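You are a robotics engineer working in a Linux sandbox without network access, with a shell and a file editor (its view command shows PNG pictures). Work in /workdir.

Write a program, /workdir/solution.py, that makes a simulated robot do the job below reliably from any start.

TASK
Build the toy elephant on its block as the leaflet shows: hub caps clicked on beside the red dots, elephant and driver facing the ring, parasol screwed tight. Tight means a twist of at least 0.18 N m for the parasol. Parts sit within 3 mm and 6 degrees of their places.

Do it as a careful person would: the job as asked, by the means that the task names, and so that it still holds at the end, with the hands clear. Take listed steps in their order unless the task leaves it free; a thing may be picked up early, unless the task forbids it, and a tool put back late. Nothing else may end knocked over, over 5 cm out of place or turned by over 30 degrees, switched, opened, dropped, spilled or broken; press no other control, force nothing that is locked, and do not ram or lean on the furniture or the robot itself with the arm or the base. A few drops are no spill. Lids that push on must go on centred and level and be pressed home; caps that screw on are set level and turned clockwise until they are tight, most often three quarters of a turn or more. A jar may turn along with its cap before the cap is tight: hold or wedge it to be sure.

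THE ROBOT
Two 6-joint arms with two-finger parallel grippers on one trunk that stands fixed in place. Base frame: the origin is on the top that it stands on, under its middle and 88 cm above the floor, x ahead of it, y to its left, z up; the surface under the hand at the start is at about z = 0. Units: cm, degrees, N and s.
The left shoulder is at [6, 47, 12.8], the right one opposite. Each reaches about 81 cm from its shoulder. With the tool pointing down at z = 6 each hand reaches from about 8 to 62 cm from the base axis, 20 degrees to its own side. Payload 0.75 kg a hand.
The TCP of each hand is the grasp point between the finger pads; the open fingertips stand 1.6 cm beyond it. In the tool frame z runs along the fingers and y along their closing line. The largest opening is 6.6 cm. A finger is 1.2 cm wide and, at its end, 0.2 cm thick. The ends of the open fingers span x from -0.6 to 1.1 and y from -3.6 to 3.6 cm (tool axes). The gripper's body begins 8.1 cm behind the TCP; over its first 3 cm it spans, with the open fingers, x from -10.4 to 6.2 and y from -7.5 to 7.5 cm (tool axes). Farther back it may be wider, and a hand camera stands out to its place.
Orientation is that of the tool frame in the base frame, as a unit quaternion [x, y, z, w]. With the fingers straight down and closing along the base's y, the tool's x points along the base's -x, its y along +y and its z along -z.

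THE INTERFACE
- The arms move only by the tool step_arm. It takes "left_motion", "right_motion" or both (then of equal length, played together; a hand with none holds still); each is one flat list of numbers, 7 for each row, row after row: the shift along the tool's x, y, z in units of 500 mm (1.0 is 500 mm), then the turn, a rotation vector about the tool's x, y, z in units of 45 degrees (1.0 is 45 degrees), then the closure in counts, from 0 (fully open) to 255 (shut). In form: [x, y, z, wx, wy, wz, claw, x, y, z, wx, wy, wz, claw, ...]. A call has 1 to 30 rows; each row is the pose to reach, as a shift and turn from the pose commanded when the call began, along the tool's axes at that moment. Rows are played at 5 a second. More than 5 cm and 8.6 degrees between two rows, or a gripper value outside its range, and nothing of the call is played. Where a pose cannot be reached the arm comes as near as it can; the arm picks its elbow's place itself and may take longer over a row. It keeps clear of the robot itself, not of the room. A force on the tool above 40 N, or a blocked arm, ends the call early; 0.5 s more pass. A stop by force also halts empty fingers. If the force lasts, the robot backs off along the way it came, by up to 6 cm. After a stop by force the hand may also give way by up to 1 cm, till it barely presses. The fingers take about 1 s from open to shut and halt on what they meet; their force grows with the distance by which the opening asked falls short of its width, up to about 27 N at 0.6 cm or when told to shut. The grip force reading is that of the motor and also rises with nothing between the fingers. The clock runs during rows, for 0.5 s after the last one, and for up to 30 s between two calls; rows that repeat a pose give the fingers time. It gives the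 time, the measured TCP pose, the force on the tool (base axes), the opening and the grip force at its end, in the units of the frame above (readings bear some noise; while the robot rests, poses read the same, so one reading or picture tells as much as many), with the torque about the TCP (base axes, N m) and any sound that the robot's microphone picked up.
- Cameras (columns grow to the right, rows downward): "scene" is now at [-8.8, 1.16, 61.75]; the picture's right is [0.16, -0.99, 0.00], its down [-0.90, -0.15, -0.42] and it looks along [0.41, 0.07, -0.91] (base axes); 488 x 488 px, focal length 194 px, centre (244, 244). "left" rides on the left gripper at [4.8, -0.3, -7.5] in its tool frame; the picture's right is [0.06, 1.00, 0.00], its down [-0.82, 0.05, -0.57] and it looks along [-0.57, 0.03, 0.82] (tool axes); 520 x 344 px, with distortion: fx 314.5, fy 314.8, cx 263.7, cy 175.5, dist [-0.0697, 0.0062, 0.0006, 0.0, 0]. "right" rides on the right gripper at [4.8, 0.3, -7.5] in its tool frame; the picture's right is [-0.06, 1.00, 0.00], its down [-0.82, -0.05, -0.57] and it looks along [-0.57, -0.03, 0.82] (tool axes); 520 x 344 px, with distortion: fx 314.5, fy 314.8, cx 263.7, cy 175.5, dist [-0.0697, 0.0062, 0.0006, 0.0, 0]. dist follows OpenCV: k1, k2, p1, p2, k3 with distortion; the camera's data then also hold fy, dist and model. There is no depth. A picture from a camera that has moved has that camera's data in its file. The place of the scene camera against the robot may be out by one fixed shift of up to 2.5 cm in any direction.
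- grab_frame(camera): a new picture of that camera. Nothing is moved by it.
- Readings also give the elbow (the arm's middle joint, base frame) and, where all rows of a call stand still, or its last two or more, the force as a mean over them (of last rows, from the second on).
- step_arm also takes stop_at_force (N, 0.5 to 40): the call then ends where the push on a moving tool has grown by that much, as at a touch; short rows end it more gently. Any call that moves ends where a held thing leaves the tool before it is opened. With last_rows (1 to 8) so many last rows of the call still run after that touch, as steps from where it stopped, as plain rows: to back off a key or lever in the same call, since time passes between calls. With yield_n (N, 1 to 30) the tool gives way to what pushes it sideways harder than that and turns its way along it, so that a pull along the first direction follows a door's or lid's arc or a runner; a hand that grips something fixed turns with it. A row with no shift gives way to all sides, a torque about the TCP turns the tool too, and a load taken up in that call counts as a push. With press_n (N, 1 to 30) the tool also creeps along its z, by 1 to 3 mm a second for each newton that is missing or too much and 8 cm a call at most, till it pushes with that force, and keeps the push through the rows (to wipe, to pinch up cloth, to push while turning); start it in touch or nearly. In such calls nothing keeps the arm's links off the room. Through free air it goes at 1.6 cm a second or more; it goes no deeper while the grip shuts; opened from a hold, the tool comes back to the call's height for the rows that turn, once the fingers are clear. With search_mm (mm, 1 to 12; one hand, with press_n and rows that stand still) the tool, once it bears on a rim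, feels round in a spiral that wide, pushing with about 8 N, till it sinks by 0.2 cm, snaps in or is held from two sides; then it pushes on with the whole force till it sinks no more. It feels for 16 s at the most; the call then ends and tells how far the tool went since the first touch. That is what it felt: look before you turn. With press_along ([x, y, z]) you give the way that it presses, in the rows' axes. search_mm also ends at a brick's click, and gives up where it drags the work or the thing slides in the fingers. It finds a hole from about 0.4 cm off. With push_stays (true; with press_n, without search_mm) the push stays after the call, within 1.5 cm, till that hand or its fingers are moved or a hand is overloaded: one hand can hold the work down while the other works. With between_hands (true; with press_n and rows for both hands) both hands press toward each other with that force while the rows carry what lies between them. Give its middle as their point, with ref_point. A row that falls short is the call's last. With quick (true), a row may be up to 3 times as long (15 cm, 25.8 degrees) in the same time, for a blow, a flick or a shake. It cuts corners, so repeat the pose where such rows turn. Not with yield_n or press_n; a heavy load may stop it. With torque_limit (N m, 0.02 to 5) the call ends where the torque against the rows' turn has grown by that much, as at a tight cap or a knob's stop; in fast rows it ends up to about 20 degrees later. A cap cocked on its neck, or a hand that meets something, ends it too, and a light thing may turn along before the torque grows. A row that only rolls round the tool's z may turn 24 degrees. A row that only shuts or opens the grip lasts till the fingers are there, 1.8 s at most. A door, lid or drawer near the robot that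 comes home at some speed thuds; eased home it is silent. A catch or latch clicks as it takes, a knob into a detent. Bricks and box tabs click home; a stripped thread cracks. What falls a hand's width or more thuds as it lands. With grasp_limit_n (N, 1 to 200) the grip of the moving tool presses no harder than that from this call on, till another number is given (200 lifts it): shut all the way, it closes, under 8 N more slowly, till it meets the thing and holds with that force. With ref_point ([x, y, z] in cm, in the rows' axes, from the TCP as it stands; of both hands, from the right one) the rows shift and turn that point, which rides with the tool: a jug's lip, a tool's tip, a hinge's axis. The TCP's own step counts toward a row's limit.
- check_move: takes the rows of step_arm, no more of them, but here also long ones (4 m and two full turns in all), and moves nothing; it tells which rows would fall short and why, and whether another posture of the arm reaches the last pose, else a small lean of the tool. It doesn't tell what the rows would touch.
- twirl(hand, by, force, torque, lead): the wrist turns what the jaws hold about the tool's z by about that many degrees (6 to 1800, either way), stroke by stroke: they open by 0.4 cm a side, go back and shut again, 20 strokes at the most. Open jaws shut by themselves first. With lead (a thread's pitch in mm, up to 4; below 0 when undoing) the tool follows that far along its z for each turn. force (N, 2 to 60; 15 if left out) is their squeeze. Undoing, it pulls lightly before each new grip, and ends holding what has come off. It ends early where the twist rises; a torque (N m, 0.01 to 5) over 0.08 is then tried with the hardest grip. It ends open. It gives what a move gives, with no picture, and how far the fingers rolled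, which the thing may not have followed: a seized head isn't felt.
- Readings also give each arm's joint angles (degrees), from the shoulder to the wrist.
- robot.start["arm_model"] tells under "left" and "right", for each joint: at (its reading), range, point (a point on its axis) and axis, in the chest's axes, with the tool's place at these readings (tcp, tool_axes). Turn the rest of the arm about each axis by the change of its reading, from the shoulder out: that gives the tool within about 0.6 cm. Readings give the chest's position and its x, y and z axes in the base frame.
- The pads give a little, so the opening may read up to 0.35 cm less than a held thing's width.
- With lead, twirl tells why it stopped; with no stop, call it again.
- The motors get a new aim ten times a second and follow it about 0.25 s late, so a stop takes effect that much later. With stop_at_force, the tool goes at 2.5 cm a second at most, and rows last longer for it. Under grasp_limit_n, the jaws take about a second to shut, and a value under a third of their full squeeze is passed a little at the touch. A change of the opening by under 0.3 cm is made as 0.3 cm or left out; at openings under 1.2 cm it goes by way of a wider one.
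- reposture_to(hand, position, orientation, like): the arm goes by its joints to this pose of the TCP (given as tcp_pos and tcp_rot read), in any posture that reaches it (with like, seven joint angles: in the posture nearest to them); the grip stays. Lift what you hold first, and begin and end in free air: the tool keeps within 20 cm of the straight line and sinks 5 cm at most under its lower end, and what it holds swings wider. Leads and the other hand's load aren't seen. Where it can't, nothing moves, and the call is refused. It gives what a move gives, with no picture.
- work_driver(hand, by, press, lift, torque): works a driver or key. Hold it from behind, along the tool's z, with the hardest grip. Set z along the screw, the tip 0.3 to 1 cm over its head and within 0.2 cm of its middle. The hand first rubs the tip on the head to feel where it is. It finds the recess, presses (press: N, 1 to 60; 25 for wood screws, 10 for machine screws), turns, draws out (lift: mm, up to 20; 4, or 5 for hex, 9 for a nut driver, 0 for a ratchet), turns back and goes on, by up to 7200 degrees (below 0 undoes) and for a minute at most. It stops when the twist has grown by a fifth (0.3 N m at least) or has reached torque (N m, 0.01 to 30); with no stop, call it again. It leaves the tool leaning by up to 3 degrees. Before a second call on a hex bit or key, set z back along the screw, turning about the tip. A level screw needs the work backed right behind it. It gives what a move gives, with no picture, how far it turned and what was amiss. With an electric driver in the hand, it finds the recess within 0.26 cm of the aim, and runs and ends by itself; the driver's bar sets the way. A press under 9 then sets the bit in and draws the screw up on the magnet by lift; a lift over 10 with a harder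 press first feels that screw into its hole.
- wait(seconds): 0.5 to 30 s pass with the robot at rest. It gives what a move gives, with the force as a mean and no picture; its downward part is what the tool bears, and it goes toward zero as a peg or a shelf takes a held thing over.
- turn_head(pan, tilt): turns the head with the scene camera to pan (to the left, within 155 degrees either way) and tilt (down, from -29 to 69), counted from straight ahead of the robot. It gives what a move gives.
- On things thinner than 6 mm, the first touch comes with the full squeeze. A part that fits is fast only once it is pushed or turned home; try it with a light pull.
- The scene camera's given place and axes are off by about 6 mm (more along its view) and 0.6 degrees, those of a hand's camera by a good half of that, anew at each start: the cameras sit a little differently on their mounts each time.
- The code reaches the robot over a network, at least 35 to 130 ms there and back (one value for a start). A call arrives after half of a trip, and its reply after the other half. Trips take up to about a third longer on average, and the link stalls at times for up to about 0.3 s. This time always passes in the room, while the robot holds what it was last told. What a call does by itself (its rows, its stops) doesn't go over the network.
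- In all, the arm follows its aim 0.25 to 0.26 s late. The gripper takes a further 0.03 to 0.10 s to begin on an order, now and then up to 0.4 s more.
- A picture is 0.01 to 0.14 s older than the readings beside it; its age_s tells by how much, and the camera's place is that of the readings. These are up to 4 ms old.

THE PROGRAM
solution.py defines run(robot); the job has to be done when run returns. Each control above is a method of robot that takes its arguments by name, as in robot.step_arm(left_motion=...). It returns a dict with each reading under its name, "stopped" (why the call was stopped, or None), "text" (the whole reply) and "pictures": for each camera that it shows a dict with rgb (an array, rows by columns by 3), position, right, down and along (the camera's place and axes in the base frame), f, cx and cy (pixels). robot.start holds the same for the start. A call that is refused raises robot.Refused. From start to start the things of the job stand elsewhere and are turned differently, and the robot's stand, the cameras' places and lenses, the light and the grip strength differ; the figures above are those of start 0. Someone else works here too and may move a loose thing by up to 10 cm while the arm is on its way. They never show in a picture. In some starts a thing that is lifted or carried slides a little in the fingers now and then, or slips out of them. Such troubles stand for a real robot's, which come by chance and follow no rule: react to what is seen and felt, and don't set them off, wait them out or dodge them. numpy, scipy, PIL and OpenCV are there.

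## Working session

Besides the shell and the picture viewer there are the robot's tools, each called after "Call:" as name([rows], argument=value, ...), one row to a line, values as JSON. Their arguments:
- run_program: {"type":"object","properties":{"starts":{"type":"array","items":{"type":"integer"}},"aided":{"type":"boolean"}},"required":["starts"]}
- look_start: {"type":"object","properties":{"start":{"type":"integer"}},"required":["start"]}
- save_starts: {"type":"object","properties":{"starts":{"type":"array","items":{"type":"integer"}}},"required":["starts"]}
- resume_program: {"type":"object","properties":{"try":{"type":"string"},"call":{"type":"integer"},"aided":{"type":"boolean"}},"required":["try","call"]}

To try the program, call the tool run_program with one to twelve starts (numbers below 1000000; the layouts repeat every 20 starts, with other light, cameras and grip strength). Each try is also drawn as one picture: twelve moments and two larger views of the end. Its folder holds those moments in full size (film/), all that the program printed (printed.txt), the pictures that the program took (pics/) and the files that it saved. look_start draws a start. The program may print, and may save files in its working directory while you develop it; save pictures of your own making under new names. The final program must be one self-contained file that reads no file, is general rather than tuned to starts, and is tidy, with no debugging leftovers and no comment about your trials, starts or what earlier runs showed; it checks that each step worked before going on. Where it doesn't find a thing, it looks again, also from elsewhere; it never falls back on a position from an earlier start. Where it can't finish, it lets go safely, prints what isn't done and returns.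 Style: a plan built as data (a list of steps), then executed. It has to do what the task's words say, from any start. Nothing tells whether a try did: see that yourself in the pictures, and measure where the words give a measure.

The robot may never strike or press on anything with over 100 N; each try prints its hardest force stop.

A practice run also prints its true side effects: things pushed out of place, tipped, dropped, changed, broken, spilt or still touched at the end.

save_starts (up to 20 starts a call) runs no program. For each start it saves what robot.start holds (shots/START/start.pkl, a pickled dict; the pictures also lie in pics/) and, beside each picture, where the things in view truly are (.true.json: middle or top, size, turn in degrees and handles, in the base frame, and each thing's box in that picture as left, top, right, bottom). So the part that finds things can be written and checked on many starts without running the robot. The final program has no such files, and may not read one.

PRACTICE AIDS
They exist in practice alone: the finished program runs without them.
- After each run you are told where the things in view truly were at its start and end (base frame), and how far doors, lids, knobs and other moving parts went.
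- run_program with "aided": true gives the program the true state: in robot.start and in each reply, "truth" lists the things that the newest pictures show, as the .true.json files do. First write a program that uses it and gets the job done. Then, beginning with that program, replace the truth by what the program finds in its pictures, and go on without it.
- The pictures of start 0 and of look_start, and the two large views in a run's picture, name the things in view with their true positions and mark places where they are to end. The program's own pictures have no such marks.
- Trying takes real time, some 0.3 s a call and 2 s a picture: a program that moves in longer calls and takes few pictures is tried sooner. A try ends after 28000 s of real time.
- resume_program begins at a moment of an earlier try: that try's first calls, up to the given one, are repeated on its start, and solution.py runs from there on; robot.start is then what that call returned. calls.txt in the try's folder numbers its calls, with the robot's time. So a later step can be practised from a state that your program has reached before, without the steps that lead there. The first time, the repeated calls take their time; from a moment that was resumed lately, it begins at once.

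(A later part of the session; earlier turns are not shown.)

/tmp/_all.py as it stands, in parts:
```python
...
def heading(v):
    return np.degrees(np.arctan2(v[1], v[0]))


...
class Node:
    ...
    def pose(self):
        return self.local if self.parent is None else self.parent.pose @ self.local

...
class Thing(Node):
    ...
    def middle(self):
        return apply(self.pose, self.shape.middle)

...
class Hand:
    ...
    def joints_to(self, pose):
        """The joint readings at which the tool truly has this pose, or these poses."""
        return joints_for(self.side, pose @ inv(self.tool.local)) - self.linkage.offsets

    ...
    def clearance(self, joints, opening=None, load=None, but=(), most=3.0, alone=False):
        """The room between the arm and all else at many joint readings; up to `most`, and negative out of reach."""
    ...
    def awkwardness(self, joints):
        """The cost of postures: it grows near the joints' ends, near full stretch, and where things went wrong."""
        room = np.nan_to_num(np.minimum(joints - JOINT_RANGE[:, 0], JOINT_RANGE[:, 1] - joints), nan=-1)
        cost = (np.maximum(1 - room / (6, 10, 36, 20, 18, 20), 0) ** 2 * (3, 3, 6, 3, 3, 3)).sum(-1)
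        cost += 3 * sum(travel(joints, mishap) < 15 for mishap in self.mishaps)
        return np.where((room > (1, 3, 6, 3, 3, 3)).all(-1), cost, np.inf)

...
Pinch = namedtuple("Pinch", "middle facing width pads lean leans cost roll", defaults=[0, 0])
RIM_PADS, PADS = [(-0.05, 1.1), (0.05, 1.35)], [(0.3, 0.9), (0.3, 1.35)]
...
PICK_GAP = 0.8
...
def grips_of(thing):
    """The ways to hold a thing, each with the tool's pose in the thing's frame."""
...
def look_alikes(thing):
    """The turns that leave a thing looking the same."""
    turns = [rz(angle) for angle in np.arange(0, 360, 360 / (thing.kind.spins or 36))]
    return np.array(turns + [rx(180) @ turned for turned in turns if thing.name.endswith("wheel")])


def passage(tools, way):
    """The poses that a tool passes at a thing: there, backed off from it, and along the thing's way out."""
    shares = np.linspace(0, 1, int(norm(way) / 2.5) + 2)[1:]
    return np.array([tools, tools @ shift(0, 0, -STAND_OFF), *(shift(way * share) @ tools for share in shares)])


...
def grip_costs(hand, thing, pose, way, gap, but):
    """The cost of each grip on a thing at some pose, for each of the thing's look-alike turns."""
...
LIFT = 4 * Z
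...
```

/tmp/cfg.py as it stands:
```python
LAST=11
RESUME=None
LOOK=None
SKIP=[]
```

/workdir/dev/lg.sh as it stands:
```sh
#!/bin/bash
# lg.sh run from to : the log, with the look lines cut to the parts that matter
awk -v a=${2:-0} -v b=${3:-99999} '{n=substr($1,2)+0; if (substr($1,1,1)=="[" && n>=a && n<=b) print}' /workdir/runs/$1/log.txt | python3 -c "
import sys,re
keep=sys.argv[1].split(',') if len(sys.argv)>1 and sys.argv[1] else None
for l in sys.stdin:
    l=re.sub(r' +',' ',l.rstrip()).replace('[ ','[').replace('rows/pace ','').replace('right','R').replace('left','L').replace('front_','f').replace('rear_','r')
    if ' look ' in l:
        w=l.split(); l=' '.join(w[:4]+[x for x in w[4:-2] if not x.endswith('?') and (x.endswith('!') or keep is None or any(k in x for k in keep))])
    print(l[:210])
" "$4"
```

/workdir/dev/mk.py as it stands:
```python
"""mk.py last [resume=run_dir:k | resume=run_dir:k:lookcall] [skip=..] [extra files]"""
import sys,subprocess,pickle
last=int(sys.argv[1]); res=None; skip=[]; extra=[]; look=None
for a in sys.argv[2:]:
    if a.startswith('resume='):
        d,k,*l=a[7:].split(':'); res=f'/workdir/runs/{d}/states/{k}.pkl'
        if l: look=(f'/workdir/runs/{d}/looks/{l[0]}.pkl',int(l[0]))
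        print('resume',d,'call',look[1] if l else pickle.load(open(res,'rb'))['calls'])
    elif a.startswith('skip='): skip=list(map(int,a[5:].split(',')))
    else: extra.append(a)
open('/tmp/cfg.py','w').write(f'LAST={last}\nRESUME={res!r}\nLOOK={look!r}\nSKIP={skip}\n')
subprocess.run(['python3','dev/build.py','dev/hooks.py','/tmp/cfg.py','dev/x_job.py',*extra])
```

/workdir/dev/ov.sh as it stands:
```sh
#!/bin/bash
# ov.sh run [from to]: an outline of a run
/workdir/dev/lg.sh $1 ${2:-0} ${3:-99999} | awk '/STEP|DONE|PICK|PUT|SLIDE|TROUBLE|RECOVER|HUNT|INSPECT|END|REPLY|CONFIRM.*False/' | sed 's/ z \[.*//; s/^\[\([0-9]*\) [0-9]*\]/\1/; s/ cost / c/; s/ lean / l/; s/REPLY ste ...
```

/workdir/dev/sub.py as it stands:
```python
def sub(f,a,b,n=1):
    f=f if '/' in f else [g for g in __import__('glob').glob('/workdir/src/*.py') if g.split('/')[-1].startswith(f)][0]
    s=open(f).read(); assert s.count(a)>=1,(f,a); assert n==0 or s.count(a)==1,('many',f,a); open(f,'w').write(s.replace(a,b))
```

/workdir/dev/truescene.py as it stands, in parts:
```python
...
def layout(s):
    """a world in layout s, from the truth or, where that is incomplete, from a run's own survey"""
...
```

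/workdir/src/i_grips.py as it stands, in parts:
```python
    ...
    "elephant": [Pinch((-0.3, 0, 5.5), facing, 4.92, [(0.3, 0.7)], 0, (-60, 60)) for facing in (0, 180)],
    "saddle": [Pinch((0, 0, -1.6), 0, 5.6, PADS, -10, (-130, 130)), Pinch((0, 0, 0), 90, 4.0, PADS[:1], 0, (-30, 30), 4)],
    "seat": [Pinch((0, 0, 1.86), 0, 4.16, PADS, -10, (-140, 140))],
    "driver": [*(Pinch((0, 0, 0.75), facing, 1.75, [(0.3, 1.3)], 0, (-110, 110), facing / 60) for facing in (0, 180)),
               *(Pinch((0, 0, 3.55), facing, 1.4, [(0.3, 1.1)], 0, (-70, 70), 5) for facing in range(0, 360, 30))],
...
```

```bash
cd /workdir; cat dev/truescene.py | head -60; cat > /tmp/t.py <<'E'
exec(open('/workdir/dev/truescene.py').read())
w=layout(0); sc,l,r,eyes=w
for t in sc.things.values(): print(t.name, t.middle.round(1), round(heading(t.pose[:3,0])))
s=sc['saddle']
gs=grips_of(s)
for h in (l,r):
    c=grip_costs(h,s,s.pose,LIFT,PICK_GAP,[t for t in sc.things.values()])
    print(h.side,[(g.width,round(np.degrees(np.arctan2(-g.pose[0,2],-g.pose[2,2]))),np.round(x,1)) for g,x in zip(gs,c) if x.min()<np.inf])
for g in gs:
    if g.width==4.0 or abs(g.pose[0,2])<0.6:
        for tr in look_alikes(s):
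            T=s.pose@tr@g.pose; j=l.joints_to(passage(T,LIFT))
            print(g.width, T[:3,2].round(2), T[:3,0].round(2), j[0].round(0), l.awkwardness(j).round(1), l.clearance(j,min(6.6,g.width+.8),but=list(sc.things.values()),alone=True).round(2))
E
python3 /tmp/t.py
```

```text
exec(open('/workdir/dev/replay.py').read())
def truths(s):
    out={}
    for c in ('scene','left','right'):
        for t in json.load(open(f'/workdir/shots/{s}/pics/000_{c}.true.json'))['things']: out[t['name']]=t
    return out
MAP={'leaflet':('toy elephant leaflet',90),'block':('toy cart',90),'rest':('axle rest',0),'rack':('wheel rack',180),'elephant':('brass elephant',90),'saddle':('red saddle',90),'holder':('parasol block',0),'seat':('round seat',0),'driver':('elephant driver',90),'parasol':('parasol',0)}
def true_scene(sc,s):
    tr=truths(s)
    for n,(k,dy) in MAP.items():
        th=sc[n]
        if k not in tr: print('missing',s,k); t=dict(centre=[tr['toy cart']['centre'][0]+6,-12,2],yaw=0,tilt=0)
        else: t=tr[k]
        pose=shift(*t['centre'][:2],0)@rz(t['yaw']+dy)@th.resting(Z)
        if n=='block': pose=shift(.83,0,0)@pose
        if n=='parasol':
            if t['tilt']<10: sc.reset(th,sc['holder'],NESTS[n][1],spread_of(.01,.1)); th.found,th.new=True,False; continue
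            pose=shift(*t['centre'][:2],0)@rz(t['yaw'])@ry(t['tilt'])@shift(-th.shape.middle); pose=shift(0,0,-apply(pose,th.shape.vertices)[:,2].min())@pose
        sc.reset(th,None,pose,spread_of(.01,.1)); th.found,th.new=True,False
    for n,v in NESTS.items():
        if n!='parasol': sc.reset(sc[n],sc[v[0]],v[1],spread_of(.01,.1)); sc[n].found,sc[n].new=True,False
def layout(s):
    """a world in layout s, from the truth or, where that is incomplete, from a run's own survey"""
    sc,L,R,eyes=world()
    if s in (1,7,13,18):
        fs=[f for f in sorted(glob.glob('/workdir/runs/*/states/surveyed.pkl')) if int(f.split('start')[1].split('/')[0])%20==s]
        if not fs: return None
        thaw(sc,pickle.load(open(fs[-1],'rb'))['scene'])
    else: true_scene(sc,s)
    for h in (L,R): h.linkage.offsets=np.zeros(6); h.tool.local=np.eye(4); h.take_pose(tool_pose(h.side,PARKED)); h.aim=PARKED
    return sc,L,R,eyes
leaflet [48.7  3.6 13.3] 0
block [22.5  3.   2.7] 0
rest [16.  25.2  1.6] -114
rack [ 12.2 -17.    1.2] 65
elephant [33.  19.8  4.9] 78
saddle [20.  43.8  1.7] -73
holder [ 36.8 -24.2   1. ] -119
parasol [ 28.5 -26.8   3.1] 15
seat [18.6 11.6  1. ] 6
driver [27.  -4.2  2. ] -145
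cart [21.7  3.   4.6] 0
front axle [12.8 26.4  3. ] -114
front wheel [ 16.5 -15.7   3. ] 65
front cap [ 13.9 -21.3   3. ] 65
rear axle [19.  23.6  3. ] -114
rear wheel [ 10.4 -12.8   3. ] 65
rear cap [  7.8 -18.4   3. ] 65
left []
right []
5.6 [ 0.15 -0.48 -0.87] [-0.25  0.83 -0.5 ] [ 31. -24. 163. -37.  54. 129.] [inf inf inf inf] [-9. -9. -9. -9.]
5.6 [-0.15  0.48 -0.87] [ 0.25 -0.83 -0.5 ] [ -37.   -6.  148.   19.   65. -156.] [3.1 1.8 2.7 2.3] [-2.35 -0.27 -1.96 -1.51]
5.6 [ 0.1  -0.33 -0.94] [-0.27  0.9  -0.34] [ 16. -29. 162. -27.  49. 107.] [inf inf inf inf] [-9.   -3.63 -9.   -2.95]
5.6 [-0.1   0.33 -0.94] [ 0.27 -0.9  -0.34] [ -31.  -14.  152.   15.   59. -148.] [4.  2.7 3.5 3. ] [-2.9  -0.82 -2.28 -1.64]
5.6 [ 0.05 -0.17 -0.98] [-0.29  0.94 -0.17] [ -0. -30. 160. -13.  47.  82.] [inf inf inf inf] [-9.   -2.8  -9.   -2.41]
5.6 [-0.05  0.17 -0.98] [ 0.29 -0.94 -0.17] [ -23.  -22.  155.   10.   53. -136.] [inf 3.6 inf 3.8] [-3.55 -1.48 -2.73 -1.88]
5.6 [ 0.  0. -1.] [-0.29  0.96  0.  ] [-14. -26. 158.   0.  49.  59.] [inf inf inf inf] [-3.75 -2.01 -2.91 -2.01]
5.6 [ 0.  0. -1.] [ 0.29 -0.96  0.  ] [ -12.  -27.  158.    0.   49. -119.] [inf inf inf inf] [-9.   -2.25 -3.29 -2.25]
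5.6 [-0.05  0.17 -0.98] [-0.29  0.94  0.17] [-25. -20. 155.   9.  53.  42.] [inf 3.5 inf 3.6] [-3.1  -1.32 -2.44 -1.74]
5.6 [ 0.05 -0.17 -0.98] [ 0.29 -0.94  0.17] [  2. -30. 161. -13.  47. -96.] [inf inf inf inf] [-9.   -3.09 -9.   -2.75]
5.6 [-0.1   0.33 -0.94] [-0.27  0.9   0.34] [-32. -13. 151.  15.  58.  31.] [3.9 2.5 3.4 2.9] [-2.52 -0.74 -2.08 -1.59]
5.6 [ 0.1  -0.33 -0.94] [ 0.27 -0.9   0.34] [ 18. -28. 163. -27.  50. -71.] [inf inf inf inf] [-9.   -3.94 -9.   -3.39]
5.6 [-0.15  0.48 -0.87] [-0.25  0.83  0.5 ] [-38.  -5. 147.  18.  64.  23.] [2.9 1.7 2.6 2.2] [-2.08 -0.28 -1.85 -1.53]
5.6 [ 0.15 -0.48 -0.87] [ 0.25 -0.83  0.5 ] [ 33. -23. 163. -36.  54. -48.] [inf inf inf inf] [-9. -9. -9. -9.]
5.6 [ 0.15 -0.48 -0.87] [-0.25  0.83 -0.5 ] [ 32. -25. 163. -36.  56. 129.] [inf inf inf inf] [-9.   -4.26 -9.   -9.  ]
5.6 [-0.15  0.48 -0.87] [ 0.25 -0.83 -0.5 ] [ -38.   -7.  147.   18.   66. -156.] [2.9 1.7 2.6 2.2] [-2.11 -0.04 -1.73 -1.28]
5.6 [ 0.1  -0.33 -0.94] [-0.27  0.9  -0.34] [ 16. -30. 162. -26.  51. 106.] [inf inf inf inf] [-9.   -3.43 -9.   -2.75]
5.6 [-0.1   0.33 -0.94] [ 0.27 -0.9  -0.34] [ -32.  -15.  151.   15.   60. -148.] [3.9 2.5 3.4 2.9] [-2.66 -0.58 -2.05 -1.41]
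5.6 [ 0.05 -0.17 -0.98] [-0.29  0.94 -0.17] [  0. -31. 160. -13.  49.  82.] [inf inf inf inf] [-9.   -2.6  -3.3  -2.22]
5.6 [-0.05  0.17 -0.98] [ 0.29 -0.94 -0.17] [ -23.  -22.  155.    9.   55. -136.] [inf 3.4 inf 3.6] [-3.33 -1.25 -2.49 -1.65]
5.6 [ 0.  0. -1.] [-0.29  0.96  0.  ] [-14. -27. 157.   0.  50.  59.] [inf inf inf inf] [-3.59 -1.81 -2.71 -1.81]
5.6 [ 0.  0. -1.] [ 0.29 -0.96  0.  ] [ -12.  -28.  158.    0.   50. -119.] [inf inf inf inf] [-4.04 -2.02 -3.06 -2.02]
5.6 [-0.05  0.17 -0.98] [-0.29  0.94  0.17] [-25. -21. 154.   9.  54.  42.] [inf 3.3 4.1 3.5] [-2.9  -1.12 -2.23 -1.54]
5.6 [ 0.05 -0.17 -0.98] [ 0.29 -0.94  0.17] [  3. -31. 160. -13.  49. -96.] [inf inf inf inf] [-9.   -2.85 -3.73 -2.52]
5.6 [-0.1   0.33 -0.94] [-0.27  0.9   0.34] [-33. -14. 150.  15.  60.  31.] [3.7 2.4 3.3 2.8] [-2.32 -0.53 -1.88 -1.38]
5.6 [ 0.1  -0.33 -0.94] [ 0.27 -0.9   0.34] [ 19. -30. 162. -26.  51. -71.] [inf inf inf inf] [-9.   -3.7  -9.   -3.15]
5.6 [-0.15  0.48 -0.87] [-0.25  0.83  0.5 ] [-38.  -5. 146.  18.  66.  23.] [2.8 1.6 2.5 2.1] [-1.88 -0.07 -1.65 -1.32]
5.6 [ 0.15 -0.48 -0.87] [ 0.25 -0.83  0.5 ] [ 34. -24. 163. -35.  56. -49.] [inf inf inf inf] [-9.  -4.5 -9.  -9. ]
4.0 [ 0.48  0.15 -0.87] [-0.83 -0.25 -0.5 ] [-55. -46. 169.  37.  53. -94.] [inf inf inf inf] [-9. -9. -9. -9.]
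4.0 [-0.48 -0.15 -0.87] [ 0.83  0.25 -0.5 ] [ -1.  -5. 142.  -9.  72. 167.] [3.  1.9 2.6 2.2] [-0.22  1.92 -0.15  0.21]
4.0 [ 0.33  0.1  -0.94] [-0.9  -0.27 -0.34] [-35. -44. 165.  21.  48. -65.] [inf inf inf inf] [-9. -9. -9. -9.]
4.0 [-0.33 -0.1  -0.94] [ 0.9   0.27 -0.34] [ -3. -14. 147.  -7.  66. 164.] [3.4 2.2 2.9 2.4] [-0.46  1.44 -0.14  0.25]
4.0 [ 0.17  0.05 -0.98] [-0.94 -0.29 -0.17] [-21. -37. 161.   8.  49. -43.] [inf inf inf inf] [-9.   -9.   -0.98 -0.05]
4.0 [-0.17 -0.05 -0.98] [ 0.94  0.29 -0.17] [ -7. -22. 152.  -5.  60. 158.] [4.1 2.7 3.5 2.9] [-0.97  0.87 -0.37  0.27]
4.0 [ 0.  0. -1.] [-0.96 -0.29  0.  ] [-12. -29. 156.   0.  54. -29.] [inf 3.7 inf 3.7] [-1.08  0.22 -0.45  0.22]
4.0 [ 0.  0. -1.] [0.96 0.29 0.  ] [-13. -31. 157.   0.  54. 150.] [inf  4. inf  4.] [-2.21 -0.28 -1.8  -0.28]
4.0 [-0.17 -0.05 -0.98] [-0.94 -0.29  0.17] [ -7. -21. 151.  -5.  59. -21.] [3.8 2.5 3.3 2.7] [-0.54  0.84 -0.18  0.23]
4.0 [ 0.17  0.05 -0.98] [0.94 0.29 0.17] [-23. -39. 161.   8.  50. 135.] [inf inf inf inf] [-9.   -9.   -9.   -2.11]
4.0 [-0.33 -0.1  -0.94] [-0.9  -0.27  0.34] [ -3. -12. 146.  -7.  66. -16.] [2.7 1.5 2.2 1.8] [-0.27  1.36 -0.18  0.18]
4.0 [ 0.33  0.1  -0.94] [0.9  0.27 0.34] [-38. -45. 166.  22.  49. 112.] [inf inf inf inf] [-9. -9. -9. -9.]
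4.0 [-0.48 -0.15 -0.87] [-0.83 -0.25  0.5 ] [ -0.  -4. 141.  -9.  72. -12.] [1.7 0.7 1.4 1.2] [-0.29  1.85 -0.23  0.15]
4.0 [ 0.48  0.15 -0.87] [0.83 0.25 0.5 ] [-59. -46. 170.  37.  54.  82.] [inf inf inf inf] [-9. -9. -9. -9.]
```

View /workdir/start0/pics/000_scene.png

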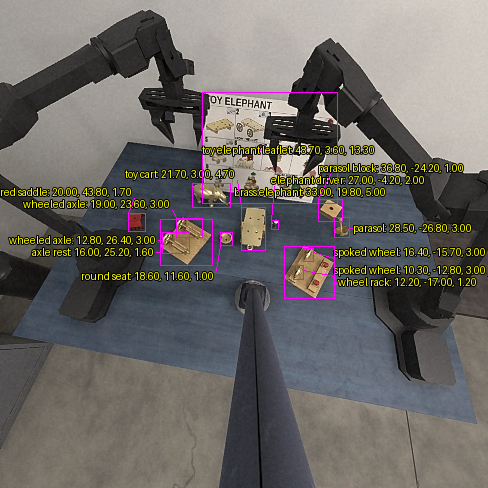

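```bash
cd /workdir; cat > /tmp/e.py <<'E'
exec(open('/workdir/dev/sub.py').read())
sub('i_', '''    "saddle": [Pinch((0, 0, -1.6), 0, 5.6, PADS, -10, (-130, 130)), Pinch((0, 0, 0), 90, 4.0, PADS[:1], 0, (-30, 30), 4)],
''', '''    "saddle": [Pinch((0, 0, -1.6), 0, 5.6, PADS, -10, (-130, 130)),
               *(Pinch((0, y, 0), 90, 4.0, PADS[:1], 0, (-30, 30), 4 + abs(y)) for y in (-1, 0, 1))],
''')
E
python3 /tmp/e.py; python3 dev/mk.py 11; python3 dev/dry.py 0
```

```text
2389 lines
0 44s seat:l1/-40 faxle:l7/-100 eleph:l2/50 raxle:l1/-110 fwhee:r6/60 <l tight 0.02 2.98 glide/settle> <l tight -0.01 2.98 glide/brace> drive:r2/10 rwhee:r5/90 fcap:r5/80 <l tight 0.02 3.00 glide/brace> rcap:r5/-0 rcap:r2/60 eleph:r0/-0 saddl:l10/0 seat:l1/-40 study:True drive:l5/10 paras:r5/-110 screw l2/100 278 155
```

Call:
run_program(starts=[20,29,30,37,28,34,35,36])

```text
start 20: the program ran to its end; ended at 2 s after 2 calls; force stops 0; side effects: none; picture: runs/034_start20/film.png
truly, at the start (base frame, cm): wheeled axle middle [12.8, 26.3, 3.0], turned 66.0 degrees; spoked wheel middle [10.3, -12.8, 3.0], turned -25.0 degrees; wheeled axle middle [19.0, 23.6, 3.0], turned 66.0 degrees; spoked wheel middle [16.4, -15.7, 3.0], turned -25.0 degrees; brass elephant middle [33.0, 19.7, 5.0], turned -12.0 degrees; red saddle middle [20.0, 43.8, 1.7], turned -163.0 degrees; round seat middle [18.6, 11.6, 1.0], turned 5.0 degrees; elephant driver middle [27.0, -4.2, 2.0], turned 125.0 degrees; red hub cap middle [7.7, -18.5, 3.0], turned -25.0 degrees; parasol middle [28.5, -26.8, 3.0], turned -165.0 degrees; toy cart middle [21.8, 3.0, 4.7], turned -90.0 degrees; toy elephant leaflet middle [48.7, 3.6, 13.3], turned -90.0 degrees; axle rest middle [16.0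, 25.1, 1.6], turned -114.0 degrees; parasol block middle [36.8, -24.2, 1.0], turned -119.0 degrees; wheel rack middle [12.2, -17.1, 1.2], turned -115.0 degrees
truly, at the end (base frame, cm): wheeled axle middle [12.8, 26.3, 3.0], turned 66.0 degrees; spoked wheel middle [10.3, -12.8, 3.0], turned -25.0 degrees; wheeled axle middle [19.0, 23.6, 3.0], turned 66.0 degrees; spoked wheel middle [16.4, -15.7, 3.0], turned -25.0 degrees; brass elephant middle [33.0, 19.7, 5.0], turned -12.0 degrees; red saddle middle [20.0, 43.8, 1.7], turned -163.0 degrees; round seat middle [18.6, 11.6, 1.0], turned 5.0 degrees; elephant driver middle [27.0, -4.2, 2.0], turned 125.0 degrees; red hub cap middle [7.7, -18.5, 3.0], turned -25.0 degrees; parasol middle [28.5, -26.8, 3.0], turned -165.0 degrees; toy cart middle [21.8, 3.0, 4.7], turned -90.0 degrees; toy elephant leaflet middle [48.7, 3.6, 13.3], turned -90.0 degrees; axle rest middle [16.0, 25.1, 1.6], turned -114.0 degrees; parasol block middle [36.8, -24.2, 1.0], turned -119.0 degrees; wheel rack middle [12.2, -17.1, 1.2], turned -115.0 degrees
stances, nearest = cKDTree(others[0, large]).query(middles, k=[1, 2, 3], distance_upper_bound=15)
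                         ~~~~~~~^^^^^^^^^^^^^^^^^^
  File "scipy/spatial/_ckdtree.pyx", line 560, in scipy.spatial._ckdtree.cKDTree.__init__
ValueError: data must be finite, check for nan or inf values

start 29: the program ran to its end; ended at 1413 s after 746 calls; force stops 0; side effects: none; picture: runs/034_start29/film.png
truly, at the start (base frame, cm): wheeled axle middle [10.6, 13.8, 3.0], turned 88.0 degrees; spoked wheel middle [16.6, -17.7, 3.0], turned 0.0 degrees; wheeled axle middle [17.4, 13.6, 3.0], turned 88.0 degrees; spoked wheel middle [23.4, -17.7, 3.0], turned 0.0 degrees; brass elephant middle [30.4, 6.4, 5.0], turned -20.0 degrees; red saddle middle [36.4, 24.3, 1.7], turned 19.0 degrees; round seat middle [20.9, 32.6, 1.0], turned -107.0 degrees; elephant driver middle [35.9, -16.1, 2.0], turned 27.0 degrees; red hub cap middle [16.7, -23.9, 3.0], turned 1.0 degrees; red hub cap middle [23.5, -23.9, 3.0], turned 1.0 degrees; parasol middle [34.2, -25.4, 2.4], turned 36.0 degrees; toy elephant leaflet middle [49.0, -7.0, 13.3], turned -90.0 degrees; toy cart middle [21.8, -7.0, 4.7], turned -90.0 degrees; axle rest middle [14.0, 13.9, 1.6], turned -92.0 degrees; wheel rack middle [20.1, -20.7, 1.2], turned -90.0 degrees; parasol block middle [31.6, -32.0, 1.0], turned -90.0 degrees
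truly, at the end (base frame, cm): wheeled axle middle [18.2, -7.2, 4.3], turned -3.0 degrees; spoked wheel middle [26.8, -10.9, 4.2], turned 177.0 degrees; wheeled axle middle [27.0, -7.6, 4.3], turned 177.0 degrees; spoked wheel middle [18.0, -10.5, 4.2], turned -5.0 degrees; brass elephant middle [20.5, -6.8, 10.0], turned -94.0 degrees; red saddle middle [23.1, -7.1, 12.0], turned -94.0 degrees; round seat middle [23.0, -7.1, 14.7], turned -57.0 degrees; elephant driver middle [17.7, -6.6, 16.1], turned -95.0 degrees; red hub cap middle [26.7, -12.3, 4.2], turned -2.0 degrees; red hub cap middle [17.9, -11.8, 4.3], turned 177.0 degrees; parasol middle [23.0, -7.0, 17.9], turned -80.0 degrees; parasol block middle [31.6, -32.0, 1.0], turned -90.0 degrees; wheel rack middle [19.9, -20.8, 1.2], turned -90.0 degrees
Setback: the seat has left the fingers.
undone [] calls 746

start 30: the program ran to its end; ended at 1450 s after 709 calls; force stops 0; side effects: none; picture: runs/034_start30/film.png
truly, at the start (base frame, cm): wheeled axle middle [26.8, 19.3, 3.0], turned 95.0 degrees; spoked wheel middle [21.1, -12.5, 3.0], turned 6.0 degrees; wheeled axle middle [33.6, 19.8, 3.0], turned 95.0 degrees; spoked wheel middle [27.9, -11.7, 3.0], turned 6.0 degrees; brass elephant middle [43.3, 15.1, 5.0], turned 178.0 degrees; red saddle middle [35.4, 38.2, 1.7], turned 44.0 degrees; round seat middle [13.8, 19.1, 1.0], turned 59.0 degrees; elephant driver middle [50.4, -3.4, 2.0], turned 87.0 degrees; red hub cap middle [21.8, -18.7, 3.0], turned 7.0 degrees; red hub cap middle [28.6, -17.9, 3.0], turned 7.0 degrees; parasol middle [40.1, -12.1, 2.4], turned 148.0 degrees; toy cart middle [36.8, -2.0, 4.7], turned -90.0 degrees; axle rest middle [30.2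, 19.7, 1.6], turned -85.0 degrees; wheel rack middle [24.9, -15.1, 1.2], turned -84.0 degrees; parasol block middle [46.6, -27.0, 1.0], turned -90.0 degrees; toy elephant leaflet middle [64.7, -0.5, 13.3], turned -90.0 degrees
truly, at the end (base frame, cm): wheeled axle middle [33.2, -2.5, 4.3], turned 1.0 degrees; wheeled axle middle [42.0, -2.5, 4.3], turned -179.0 degrees; spoked wheel middle [33.2, -5.9, 4.2], turned 1.0 degrees; brass elephant middle [35.5, -2.1, 10.0], turned -91.0 degrees; red saddle middle [37.9, -2.1, 12.0], turned -90.0 degrees; round seat middle [37.9, -2.1, 14.8], turned -150.0 degrees; elephant driver middle [32.6, -2.1, 16.1], turned -89.0 degrees; parasol middle [38.0, -2.1, 17.9], turned 99.0 degrees; parasol block middle [46.6, -27.0, 1.0], turned -90.0 degrees; axle rest middle [30.2, 19.7, 1.6], turned -85.0 degrees; wheel rack middle [24.9, -15.1, 1.2], turned -83.0 degrees
undone [] calls 709

start 37: the program ran to its end; ended at 1555 s after 807 calls; force stops 0; side effects: none; picture: runs/034_start37/film.png
truly, at the start (base frame, cm): wheeled axle middle [14.4, 10.5, 3.0], turned 112.0 degrees; spoked wheel middle [13.1, -16.3, 3.0], turned -10.0 degrees; wheeled axle middle [20.7, 13.0, 3.0], turned 112.0 degrees; spoked wheel middle [19.8, -17.5, 3.0], turned -10.0 degrees; brass elephant middle [30.9, 16.0, 5.0], turned 2.0 degrees; red saddle middle [1.5, 13.4, 1.7], turned -95.0 degrees; round seat middle [37.7, 24.6, 1.0], turned 0.0 degrees; elephant driver middle [32.2, -21.2, 2.0], turned -162.0 degrees; parasol middle [37.0, -40.5, 2.4], turned -145.0 degrees; toy cart middle [21.8, -7.0, 4.7], turned -90.0 degrees; toy elephant leaflet middle [49.6, -7.8, 13.3], turned -90.0 degrees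; parasol block middle [31.6, -32.0, 1.0], turned -90.0 degrees; wheel rack middle [16.0, -19.9, 1.2], turned -100.0 degrees; axle rest middle [17.5, 11.9, 1.6], turned -68.0 degrees
truly, at the end (base frame, cm): wheeled axle middle [18.1, -7.2, 4.3], turned 1.0 degrees; spoked wheel middle [26.8, -11.0, 4.2], turned 177.0 degrees; wheeled axle middle [26.9, -7.6, 4.3], turned -3.0 degrees; spoked wheel middle [18.0, -10.6, 4.2], turned -5.0 degrees; brass elephant middle [20.5, -6.9, 10.0], turned -94.0 degrees; red saddle middle [22.9, -7.1, 12.0], turned -94.0 degrees; round seat middle [22.9, -7.1, 14.7], turned -115.0 degrees; elephant driver middle [17.7, -6.7, 16.1], turned -94.0 degrees; red hub cap middle [26.7, -12.2, 4.3], turned 177.0 degrees; parasol middle [23.0, -7.1, 17.9], turned -83.0 degrees; parasol block middle [31.6, -32.0, 1.0], turned -90.0 degrees; wheel rack middle [15.0, -20.7, 1.2], turned -101.0 degrees
Setback: the elephant is not where it was.
undone [] calls 807

start 28: the program ran to its end; ended at 521 s after 191 calls; force stops 0; side effects: none; picture: runs/034_start28/film.png
truly, at the start (base frame, cm): wheeled axle middle [13.4, 17.0, 3.0], turned 101.0 degrees; spoked wheel middle [20.2, -11.4, 3.0], turned 34.0 degrees; wheeled axle middle [20.1, 18.3, 3.0], turned 101.0 degrees; spoked wheel middle [25.9, -7.5, 3.0], turned 34.0 degrees; brass elephant middle [40.8, 16.3, 5.0], turned 159.0 degrees; red saddle middle [23.7, 40.2, 1.7], turned -154.0 degrees; round seat middle [42.1, 35.0, 1.0], turned -135.0 degrees; elephant driver middle [46.2, -13.4, 2.0], turned 107.0 degrees; parasol middle [26.6, -30.4, 2.4], turned -137.0 degrees; toy cart middle [31.8, 3.0, 4.7], turned -90.0 degrees; wheel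 rack middle [24.8, -11.9, 1.2], turned -56.0 degrees; parasol block middle [41.6, -22.0, 1.0], turned -90.0 degrees; toy elephant leaflet middle [60.0, 5.9, 13.3], turned -90.0 degrees; axle rest middle [16.7, 17.9, 1.6], turned -79.0 degrees
truly, at the end (base frame, cm): wheeled axle middle [28.2, 2.5, 4.3], turned 0.0 degrees; spoked wheel middle [20.2, -11.4, 3.0], turned 34.0 degrees; wheeled axle middle [37.0, 2.7, 4.3], turned -179.0 degrees; spoked wheel middle [25.9, -7.5, 3.0], turned 34.0 degrees; brass elephant middle [17.1, -1.4, 5.0], turned -25.0 degrees; red saddle middle [23.7, 40.2, 1.7], turned -154.0 degrees; round seat middle [42.1, 35.0, 1.0], turned -135.0 degrees; elephant driver middle [46.2, -13.4, 2.0], turned 107.0 degrees; parasol middle [26.6, -30.4, 2.4], turned -137.0 degrees; parasol block middle [41.6, -22.0, 1.0], turned -90.0 degrees; axle rest middle [16.7, 17.9, 1.6], turned -79.0 degrees
Setback: no hand finds a way to move the elephant.
Setback: no hand finds a way to move the elephant.
Setback: no hand finds a way to move the elephant.
Setback: no hand finds a way to move the elephant.
Setback: no hand finds a way to move the elephant.
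undone ['front wheel', 'rear wheel', 'front cap', 'rear cap', 'elephant', 'saddle', 'seat', 'driver', 'parasol'] calls 191

start 34: the program ran to its end; ended at 1417 s after 731 calls; force stops 0; side effects: none; picture: runs/034_start34/film.png
truly, at the start (base frame, cm): wheeled axle middle [28.2, 19.7, 3.0], turned 87.0 degrees; spoked wheel middle [17.1, -10.9, 3.0], turned -1.0 degrees; wheeled axle middle [35.0, 19.3, 3.0], turned 87.0 degrees; spoked wheel middle [23.9, -11.0, 3.0], turned -1.0 degrees; brass elephant middle [46.8, 11.5, 5.0], turned -4.0 degrees; red saddle middle [40.5, 34.8, 1.7], turned 113.0 degrees; round seat middle [26.4, 2.5, 1.0], turned -142.0 degrees; elephant driver middle [47.7, -16.8, 2.0], turned -95.0 degrees; red hub cap middle [17.0, -17.1, 3.0], turned 0.0 degrees; red hub cap middle [23.8, -17.2, 3.0], turned 0.0 degrees; parasol middle [39.2, -39.4, 2.4], turned 167.0 degrees; toy cart middle [36.8, -2.0, 4.7], turned -90.0 degrees; axle rest middle [31.6, 19.7, 1.6], turned -93.0 degrees; wheel rack middle [20.5, -13.9, 1.2], turned -91.0 degrees; parasol block middle [46.6, -27.0, 1.0], turned -90.0 degrees; toy elephant leaflet middle [63.8, -3.5, 13.3], turned -90.0 degrees
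truly, at the end (base frame, cm): wheeled axle middle [33.2, -2.2, 4.3], turned -3.0 degrees; spoked wheel middle [41.8, -5.9, 4.2], turned 177.0 degrees; wheeled axle middle [42.0, -2.6, 4.3], turned 177.0 degrees; spoked wheel middle [33.0, -5.5, 4.2], turned -7.0 degrees; brass elephant middle [35.5, -1.8, 10.0], turned -95.0 degrees; red saddle middle [37.9, -1.9, 12.0], turned -95.0 degrees; round seat middle [37.9, -2.0, 14.7], turned -136.0 degrees; elephant driver middle [32.7, -1.5, 16.1], turned -95.0 degrees; red hub cap middle [32.9, -6.8, 4.3], turned -3.0 degrees; parasol middle [38.0, -2.0, 17.9], turned 178.0 degrees; parasol block middle [46.6, -27.0, 1.0], turned -90.0 degrees; axle rest middle [31.6, 19.7, 1.6], turned -93.0 degrees; wheel rack middle [20.4, -14.0, 1.2], turned -90.0 degrees
undone [] calls 731

start 35: the program ran to its end; ended at 1378 s after 725 calls; force stops 0; side effects: none; picture: runs/034_start35/film.png
truly, at the start (base frame, cm): wheeled axle middle [22.2, 19.7, 3.0], turned 63.0 degrees; spoked wheel middle [30.6, -13.1, 3.0], turned -20.0 degrees; wheeled axle middle [28.2, 16.6, 3.0], turned 63.0 degrees; spoked wheel middle [37.0, -15.5, 3.0], turned -20.0 degrees; brass elephant middle [46.9, 16.7, 5.0], turned -174.0 degrees; red saddle middle [18.6, 33.6, 1.7], turned -144.0 degrees; round seat middle [33.5, 35.2, 1.0], turned -125.0 degrees; elephant driver middle [46.7, -9.2, 2.0], turned 9.0 degrees; red hub cap middle [28.5, -19.0, 3.0], turned -20.0 degrees; red hub cap middle [34.9, -21.4, 3.0], turned -20.0 degrees; parasol middle [41.9, -39.7, 2.4], turned -70.0 degrees; axle rest middle [25.3, 18.3, 1.6], turned -117.0 degrees; toy cart middle [36.8, -2.0, 4.7], turned -90.0 degrees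; wheel rack middle [32.9, -17.2, 1.2], turned -110.0 degrees; parasol block middle [46.6, -27.0, 1.0], turned -90.0 degrees; toy elephant leaflet middle [63.2, -2.0, 13.3], turned -89.0 degrees
truly, at the end (base frame, cm): wheeled axle middle [33.3, -2.5, 4.3], turned 0.0 degrees; spoked wheel middle [42.1, -5.8, 4.2], turned 180.0 degrees; wheeled axle middle [42.1, -2.5, 4.3], turned 180.0 degrees; spoked wheel middle [33.3, -5.8, 4.2], turned 0.0 degrees; brass elephant middle [35.6, -2.0, 10.0], turned -91.0 degrees; red saddle middle [38.0, -2.2, 12.0], turned 89.0 degrees; round seat middle [38.0, -2.0, 14.8], turned 74.0 degrees; elephant driver middle [32.7, -2.0, 16.1], turned -93.0 degrees; red hub cap middle [42.1, -7.2, 4.3], turned 0.0 degrees; parasol middle [38.1, -2.1, 18.0], turned 83.0 degrees; axle rest middle [24.7, 20.2, 1.6], turned -117.0 degrees; parasol block middle [46.6, -27.0, 1.0], turned -90.0 degrees; wheel rack middle [32.8, -17.2, 1.2], turned -110.0 degrees
Setback: the saddle is not where it was.
undone [] calls 725

start 36: the program ran to its end; ended at 1436 s after 710 calls; force stops 0; side effects: none; picture: runs/034_start36/film.png
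truly, at the start (base frame, cm): wheeled axle middle [22.3, 17.3, 3.0], turned 84.0 degrees; spoked wheel middle [16.8, -10.1, 3.0], turned -26.0 degrees; wheeled axle middle [29.0, 16.6, 3.0], turned 84.0 degrees; spoked wheel middle [22.9, -13.2, 3.0], turned -26.0 degrees; brass elephant middle [44.0, 15.1, 5.0], turned -175.0 degrees; red saddle middle [32.0, 37.7, 1.7], turned 41.0 degrees; round seat middle [34.9, 29.1, 1.0], turned 0.0 degrees; elephant driver middle [33.3, -16.4, 2.0], turned -84.0 degrees; red hub cap middle [14.1, -15.7, 3.0], turned -26.0 degrees; red hub cap middle [20.1, -18.8, 3.0], turned -26.0 degrees; parasol middle [37.7, -33.3, 2.4], turned 178.0 degrees; toy cart middle [36.8, -2.0, 4.7], turned -90.0 degrees; axle rest middle [25.7, 17.1, 1.6], turned -96.0 degrees; wheel rack middle [18.6, -14.4, 1.2], turned -116.0 degrees; toy elephant leaflet middle [59.7, -0.8, 13.3], turned -87.0 degrees; parasol block middle [46.6, -27.0, 1.0], turned -90.0 degrees
truly, at the end (base frame, cm): wheeled axle middle [33.3, -2.4, 4.3], turned -2.0 degrees; wheeled axle middle [42.0, -2.5, 4.3], turned 178.0 degrees; spoked wheel middle [33.1, -5.7, 4.2], turned -2.0 degrees; brass elephant middle [35.5, -2.0, 10.0], turned -93.0 degrees; red saddle middle [38.0, -2.1, 12.0], turned -93.0 degrees; round seat middle [37.9, -2.1, 14.7], turned -105.0 degrees; elephant driver middle [32.7, -1.8, 16.1], turned -96.0 degrees; red hub cap middle [33.1, -7.0, 4.3], turned 178.0 degrees; parasol middle [38.0, -2.1, 17.9], turned -149.0 degrees; parasol block middle [46.6, -27.0, 1.0], turned -90.0 degrees; axle rest middle [25.7, 17.1, 1.6], turned -96.0 degrees; wheel rack middle [18.4, -14.4, 1.2], turned -117.0 degrees
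undone [] calls 710
```

```bash
cd /workdir; tail -30 runs/034_start20/log.txt | cut -c1-200; head -5 runs/034_start20/calls.txt | cut -c1-300; ls shots; dev/ov.sh 034_start28
```

```text
[2 2] STATE 0
[2 2] Traceback (most recent call last):
  File "solution.py", line 2382, in run
    undone = b.build(); log('END', undone, 'cpu %.0f' % time.process_time())
  File "solution.py", line 2229, in build
    self.free_hands()
    ~~~~~~~~~~~~~~~^^
  File "solution.py", line 2300, in g
    r = f(self, *a, **k)
  File "solution.py", line 2204, in free_hands
    hand.retreat()
    ~~~~~~~~~~~~^^
  File "solution.py", line 1394, in retreat
    here, there = self.clearance(self.joints_to(np.array([self.tool.pose, back])), most=1.5)
                  ~~~~~~~~~~~~~~^^^^^^^^^^^^^^^^^^^^^^^^^^^^^^^^^^^^^^^^^^^^^^^^^^^^^^^^^^^^
  File "solution.py", line 1328, in clearance
    distances, nearest = cKDTree(others[0, large]).query(middles, k=[1, 2, 3], distance_upper_bound=15)
                         ~~~~~~~^^^^^^^^^^^^^^^^^^
  File "scipy/spatial/_ckdtree.pyx", line 560, in scipy.spatial._ckdtree.cKDTree.__init__
ValueError: data must be finite, check for nan or inf values

1 0.8 s reposture_to
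2 1.6 s reposture_to
0
1
10
11
12
13
14
15
16
17
18
19
2
3
4
5
6
7
8
9

27 STEP front axle; 27 PICK front axle L c4.4 l-100; 57 DONE front axle [0.06 0.04 2.1 ]; 
72 STEP rear axle; 72 PICK elephant L c0.8 l20; 84 PUT elephant [13.17 -0.97 0.5 ] [0. 0. 1.]; 95 PICK rear axle L c2.2 l-100; 124 DONE rear axle [0.12 0.03 1.53]; 142 INSPECT front axle True [0.06 0.05 1.75]; 142 INSPECT rear axle True [0.12 0.03 1.52]; 
142 STEP front wheel; 142 TROUBLE no hand finds a way to move the elephant; 155 INSPECT front axle True [0.06 0.05 1.74]; 155 INSPECT rear axle True [0.12 0.03 1.52]; 
155 STEP front wheel; 155 TROUBLE no hand finds a way to move the elephant; 167 INSPECT front axle True [0.06 0.05 1.74]; 
167 STEP front wheel; 167 TROUBLE no hand finds a way to move the elephant; 179 INSPECT front axle True [0.06 0.06 1.74]; 
179 STEP front wheel; 179 TROUBLE no hand finds a way to move the elephant; 190 INSPECT front axle True [0.06 0.06 1.73]; 
190 STEP front wheel; 190 TROUBLE no hand finds a way to move the elephant; 191 END ['front wheel', 'rear wheel', 'front cap', 'rear cap', 'elephant', 'saddle', 'seat; 
```

View /workdir/runs/034_start20/film.png

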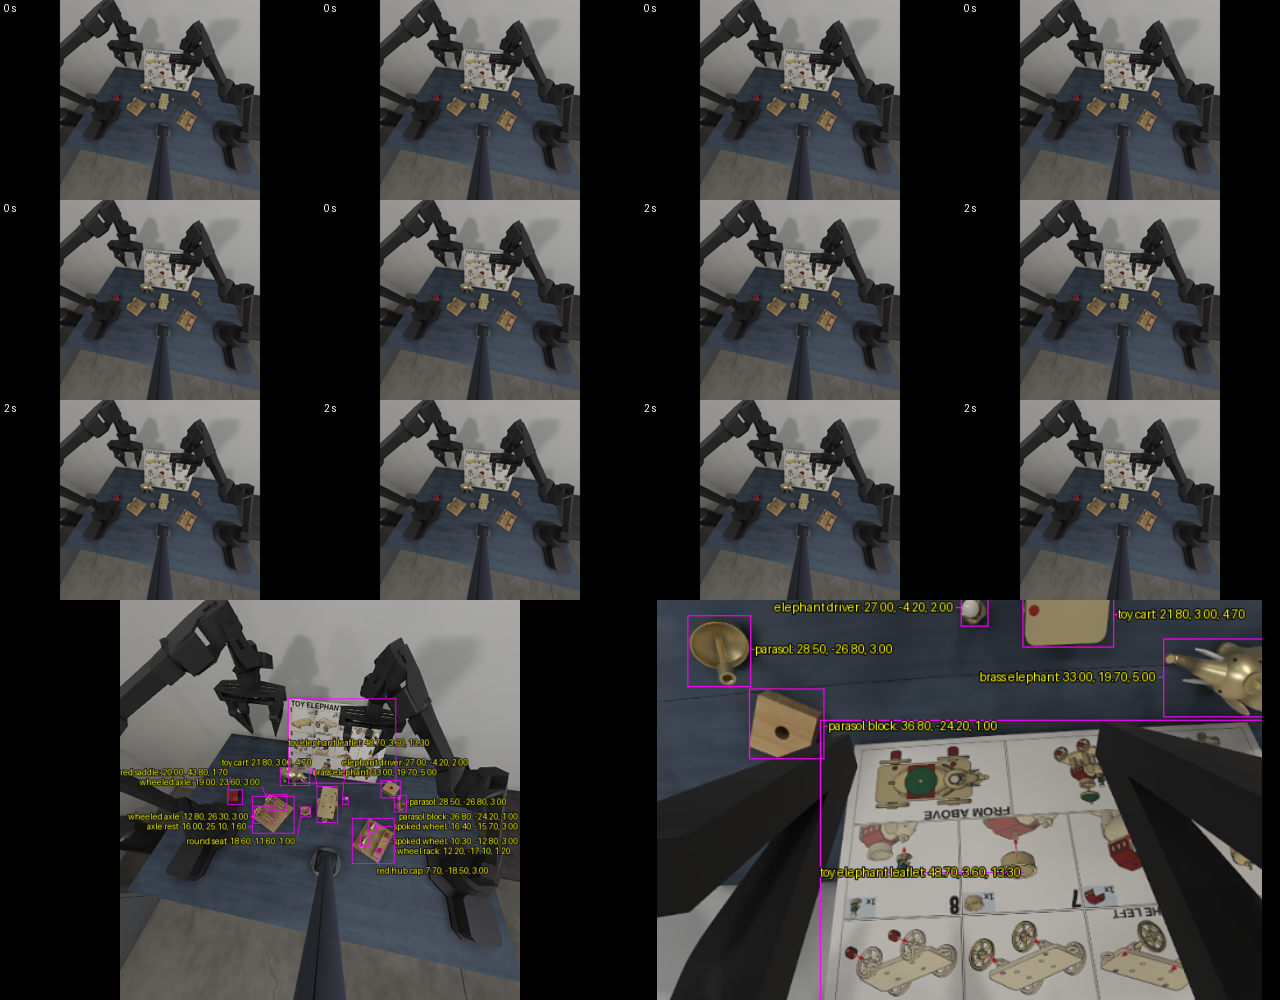

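Call:
save_starts(starts=[20,24,27,32,33,38,39,42,43,44,48,52,53,54,55,56,58,59,60,61])

```text
shots/20: start.pkl, pics/000_scene.true.json, pics/000_right.true.json, pics/000_left.true.json
shots/24: start.pkl, pics/000_scene.true.json, pics/000_right.true.json, pics/000_left.true.json
shots/27: start.pkl, pics/000_scene.true.json, pics/000_right.true.json, pics/000_left.true.json
shots/32: start.pkl, pics/000_scene.true.json, pics/000_right.true.json, pics/000_left.true.json
shots/33: start.pkl, pics/000_scene.true.json, pics/000_right.true.json, pics/000_left.true.json
shots/38: start.pkl, pics/000_scene.true.json, pics/000_right.true.json, pics/000_left.true.json
shots/39: start.pkl, pics/000_scene.true.json, pics/000_right.true.json, pics/000_left.true.json
shots/42: start.pkl, pics/000_scene.true.json, pics/000_right.true.json, pics/000_left.true.json
shots/43: start.pkl, pics/000_scene.true.json, pics/000_right.true.json, pics/000_left.true.json
shots/44: start.pkl, pics/000_scene.true.json, pics/000_right.true.json, pics/000_left.true.json
shots/48: start.pkl, pics/000_scene.true.json, pics/000_right.true.json, pics/000_left.true.json
shots/52: start.pkl, pics/000_scene.true.json, pics/000_right.true.json, pics/000_left.true.json
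shots/53: start.pkl, pics/000_scene.true.json, pics/000_right.true.json, pics/000_left.true.json
shots/54: start.pkl, pics/000_scene.true.json, pics/000_right.true.json, pics/000_left.true.json
shots/55: start.pkl, pics/000_scene.true.json, pics/000_right.true.json, pics/000_left.true.json
shots/56: start.pkl, pics/000_scene.true.json, pics/000_right.true.json, pics/000_left.true.json
shots/58: start.pkl, pics/000_scene.true.json, pics/000_right.true.json, pics/000_left.true.json
shots/59: start.pkl, pics/000_scene.true.json, pics/000_right.true.json, pics/000_left.true.json
shots/60: start.pkl, pics/000_scene.true.json, pics/000_right.true.json, pics/000_left.true.json
shots/61: start.pkl, pics/000_scene.true.json, pics/000_right.true.json, pics/000_left.true.json
```

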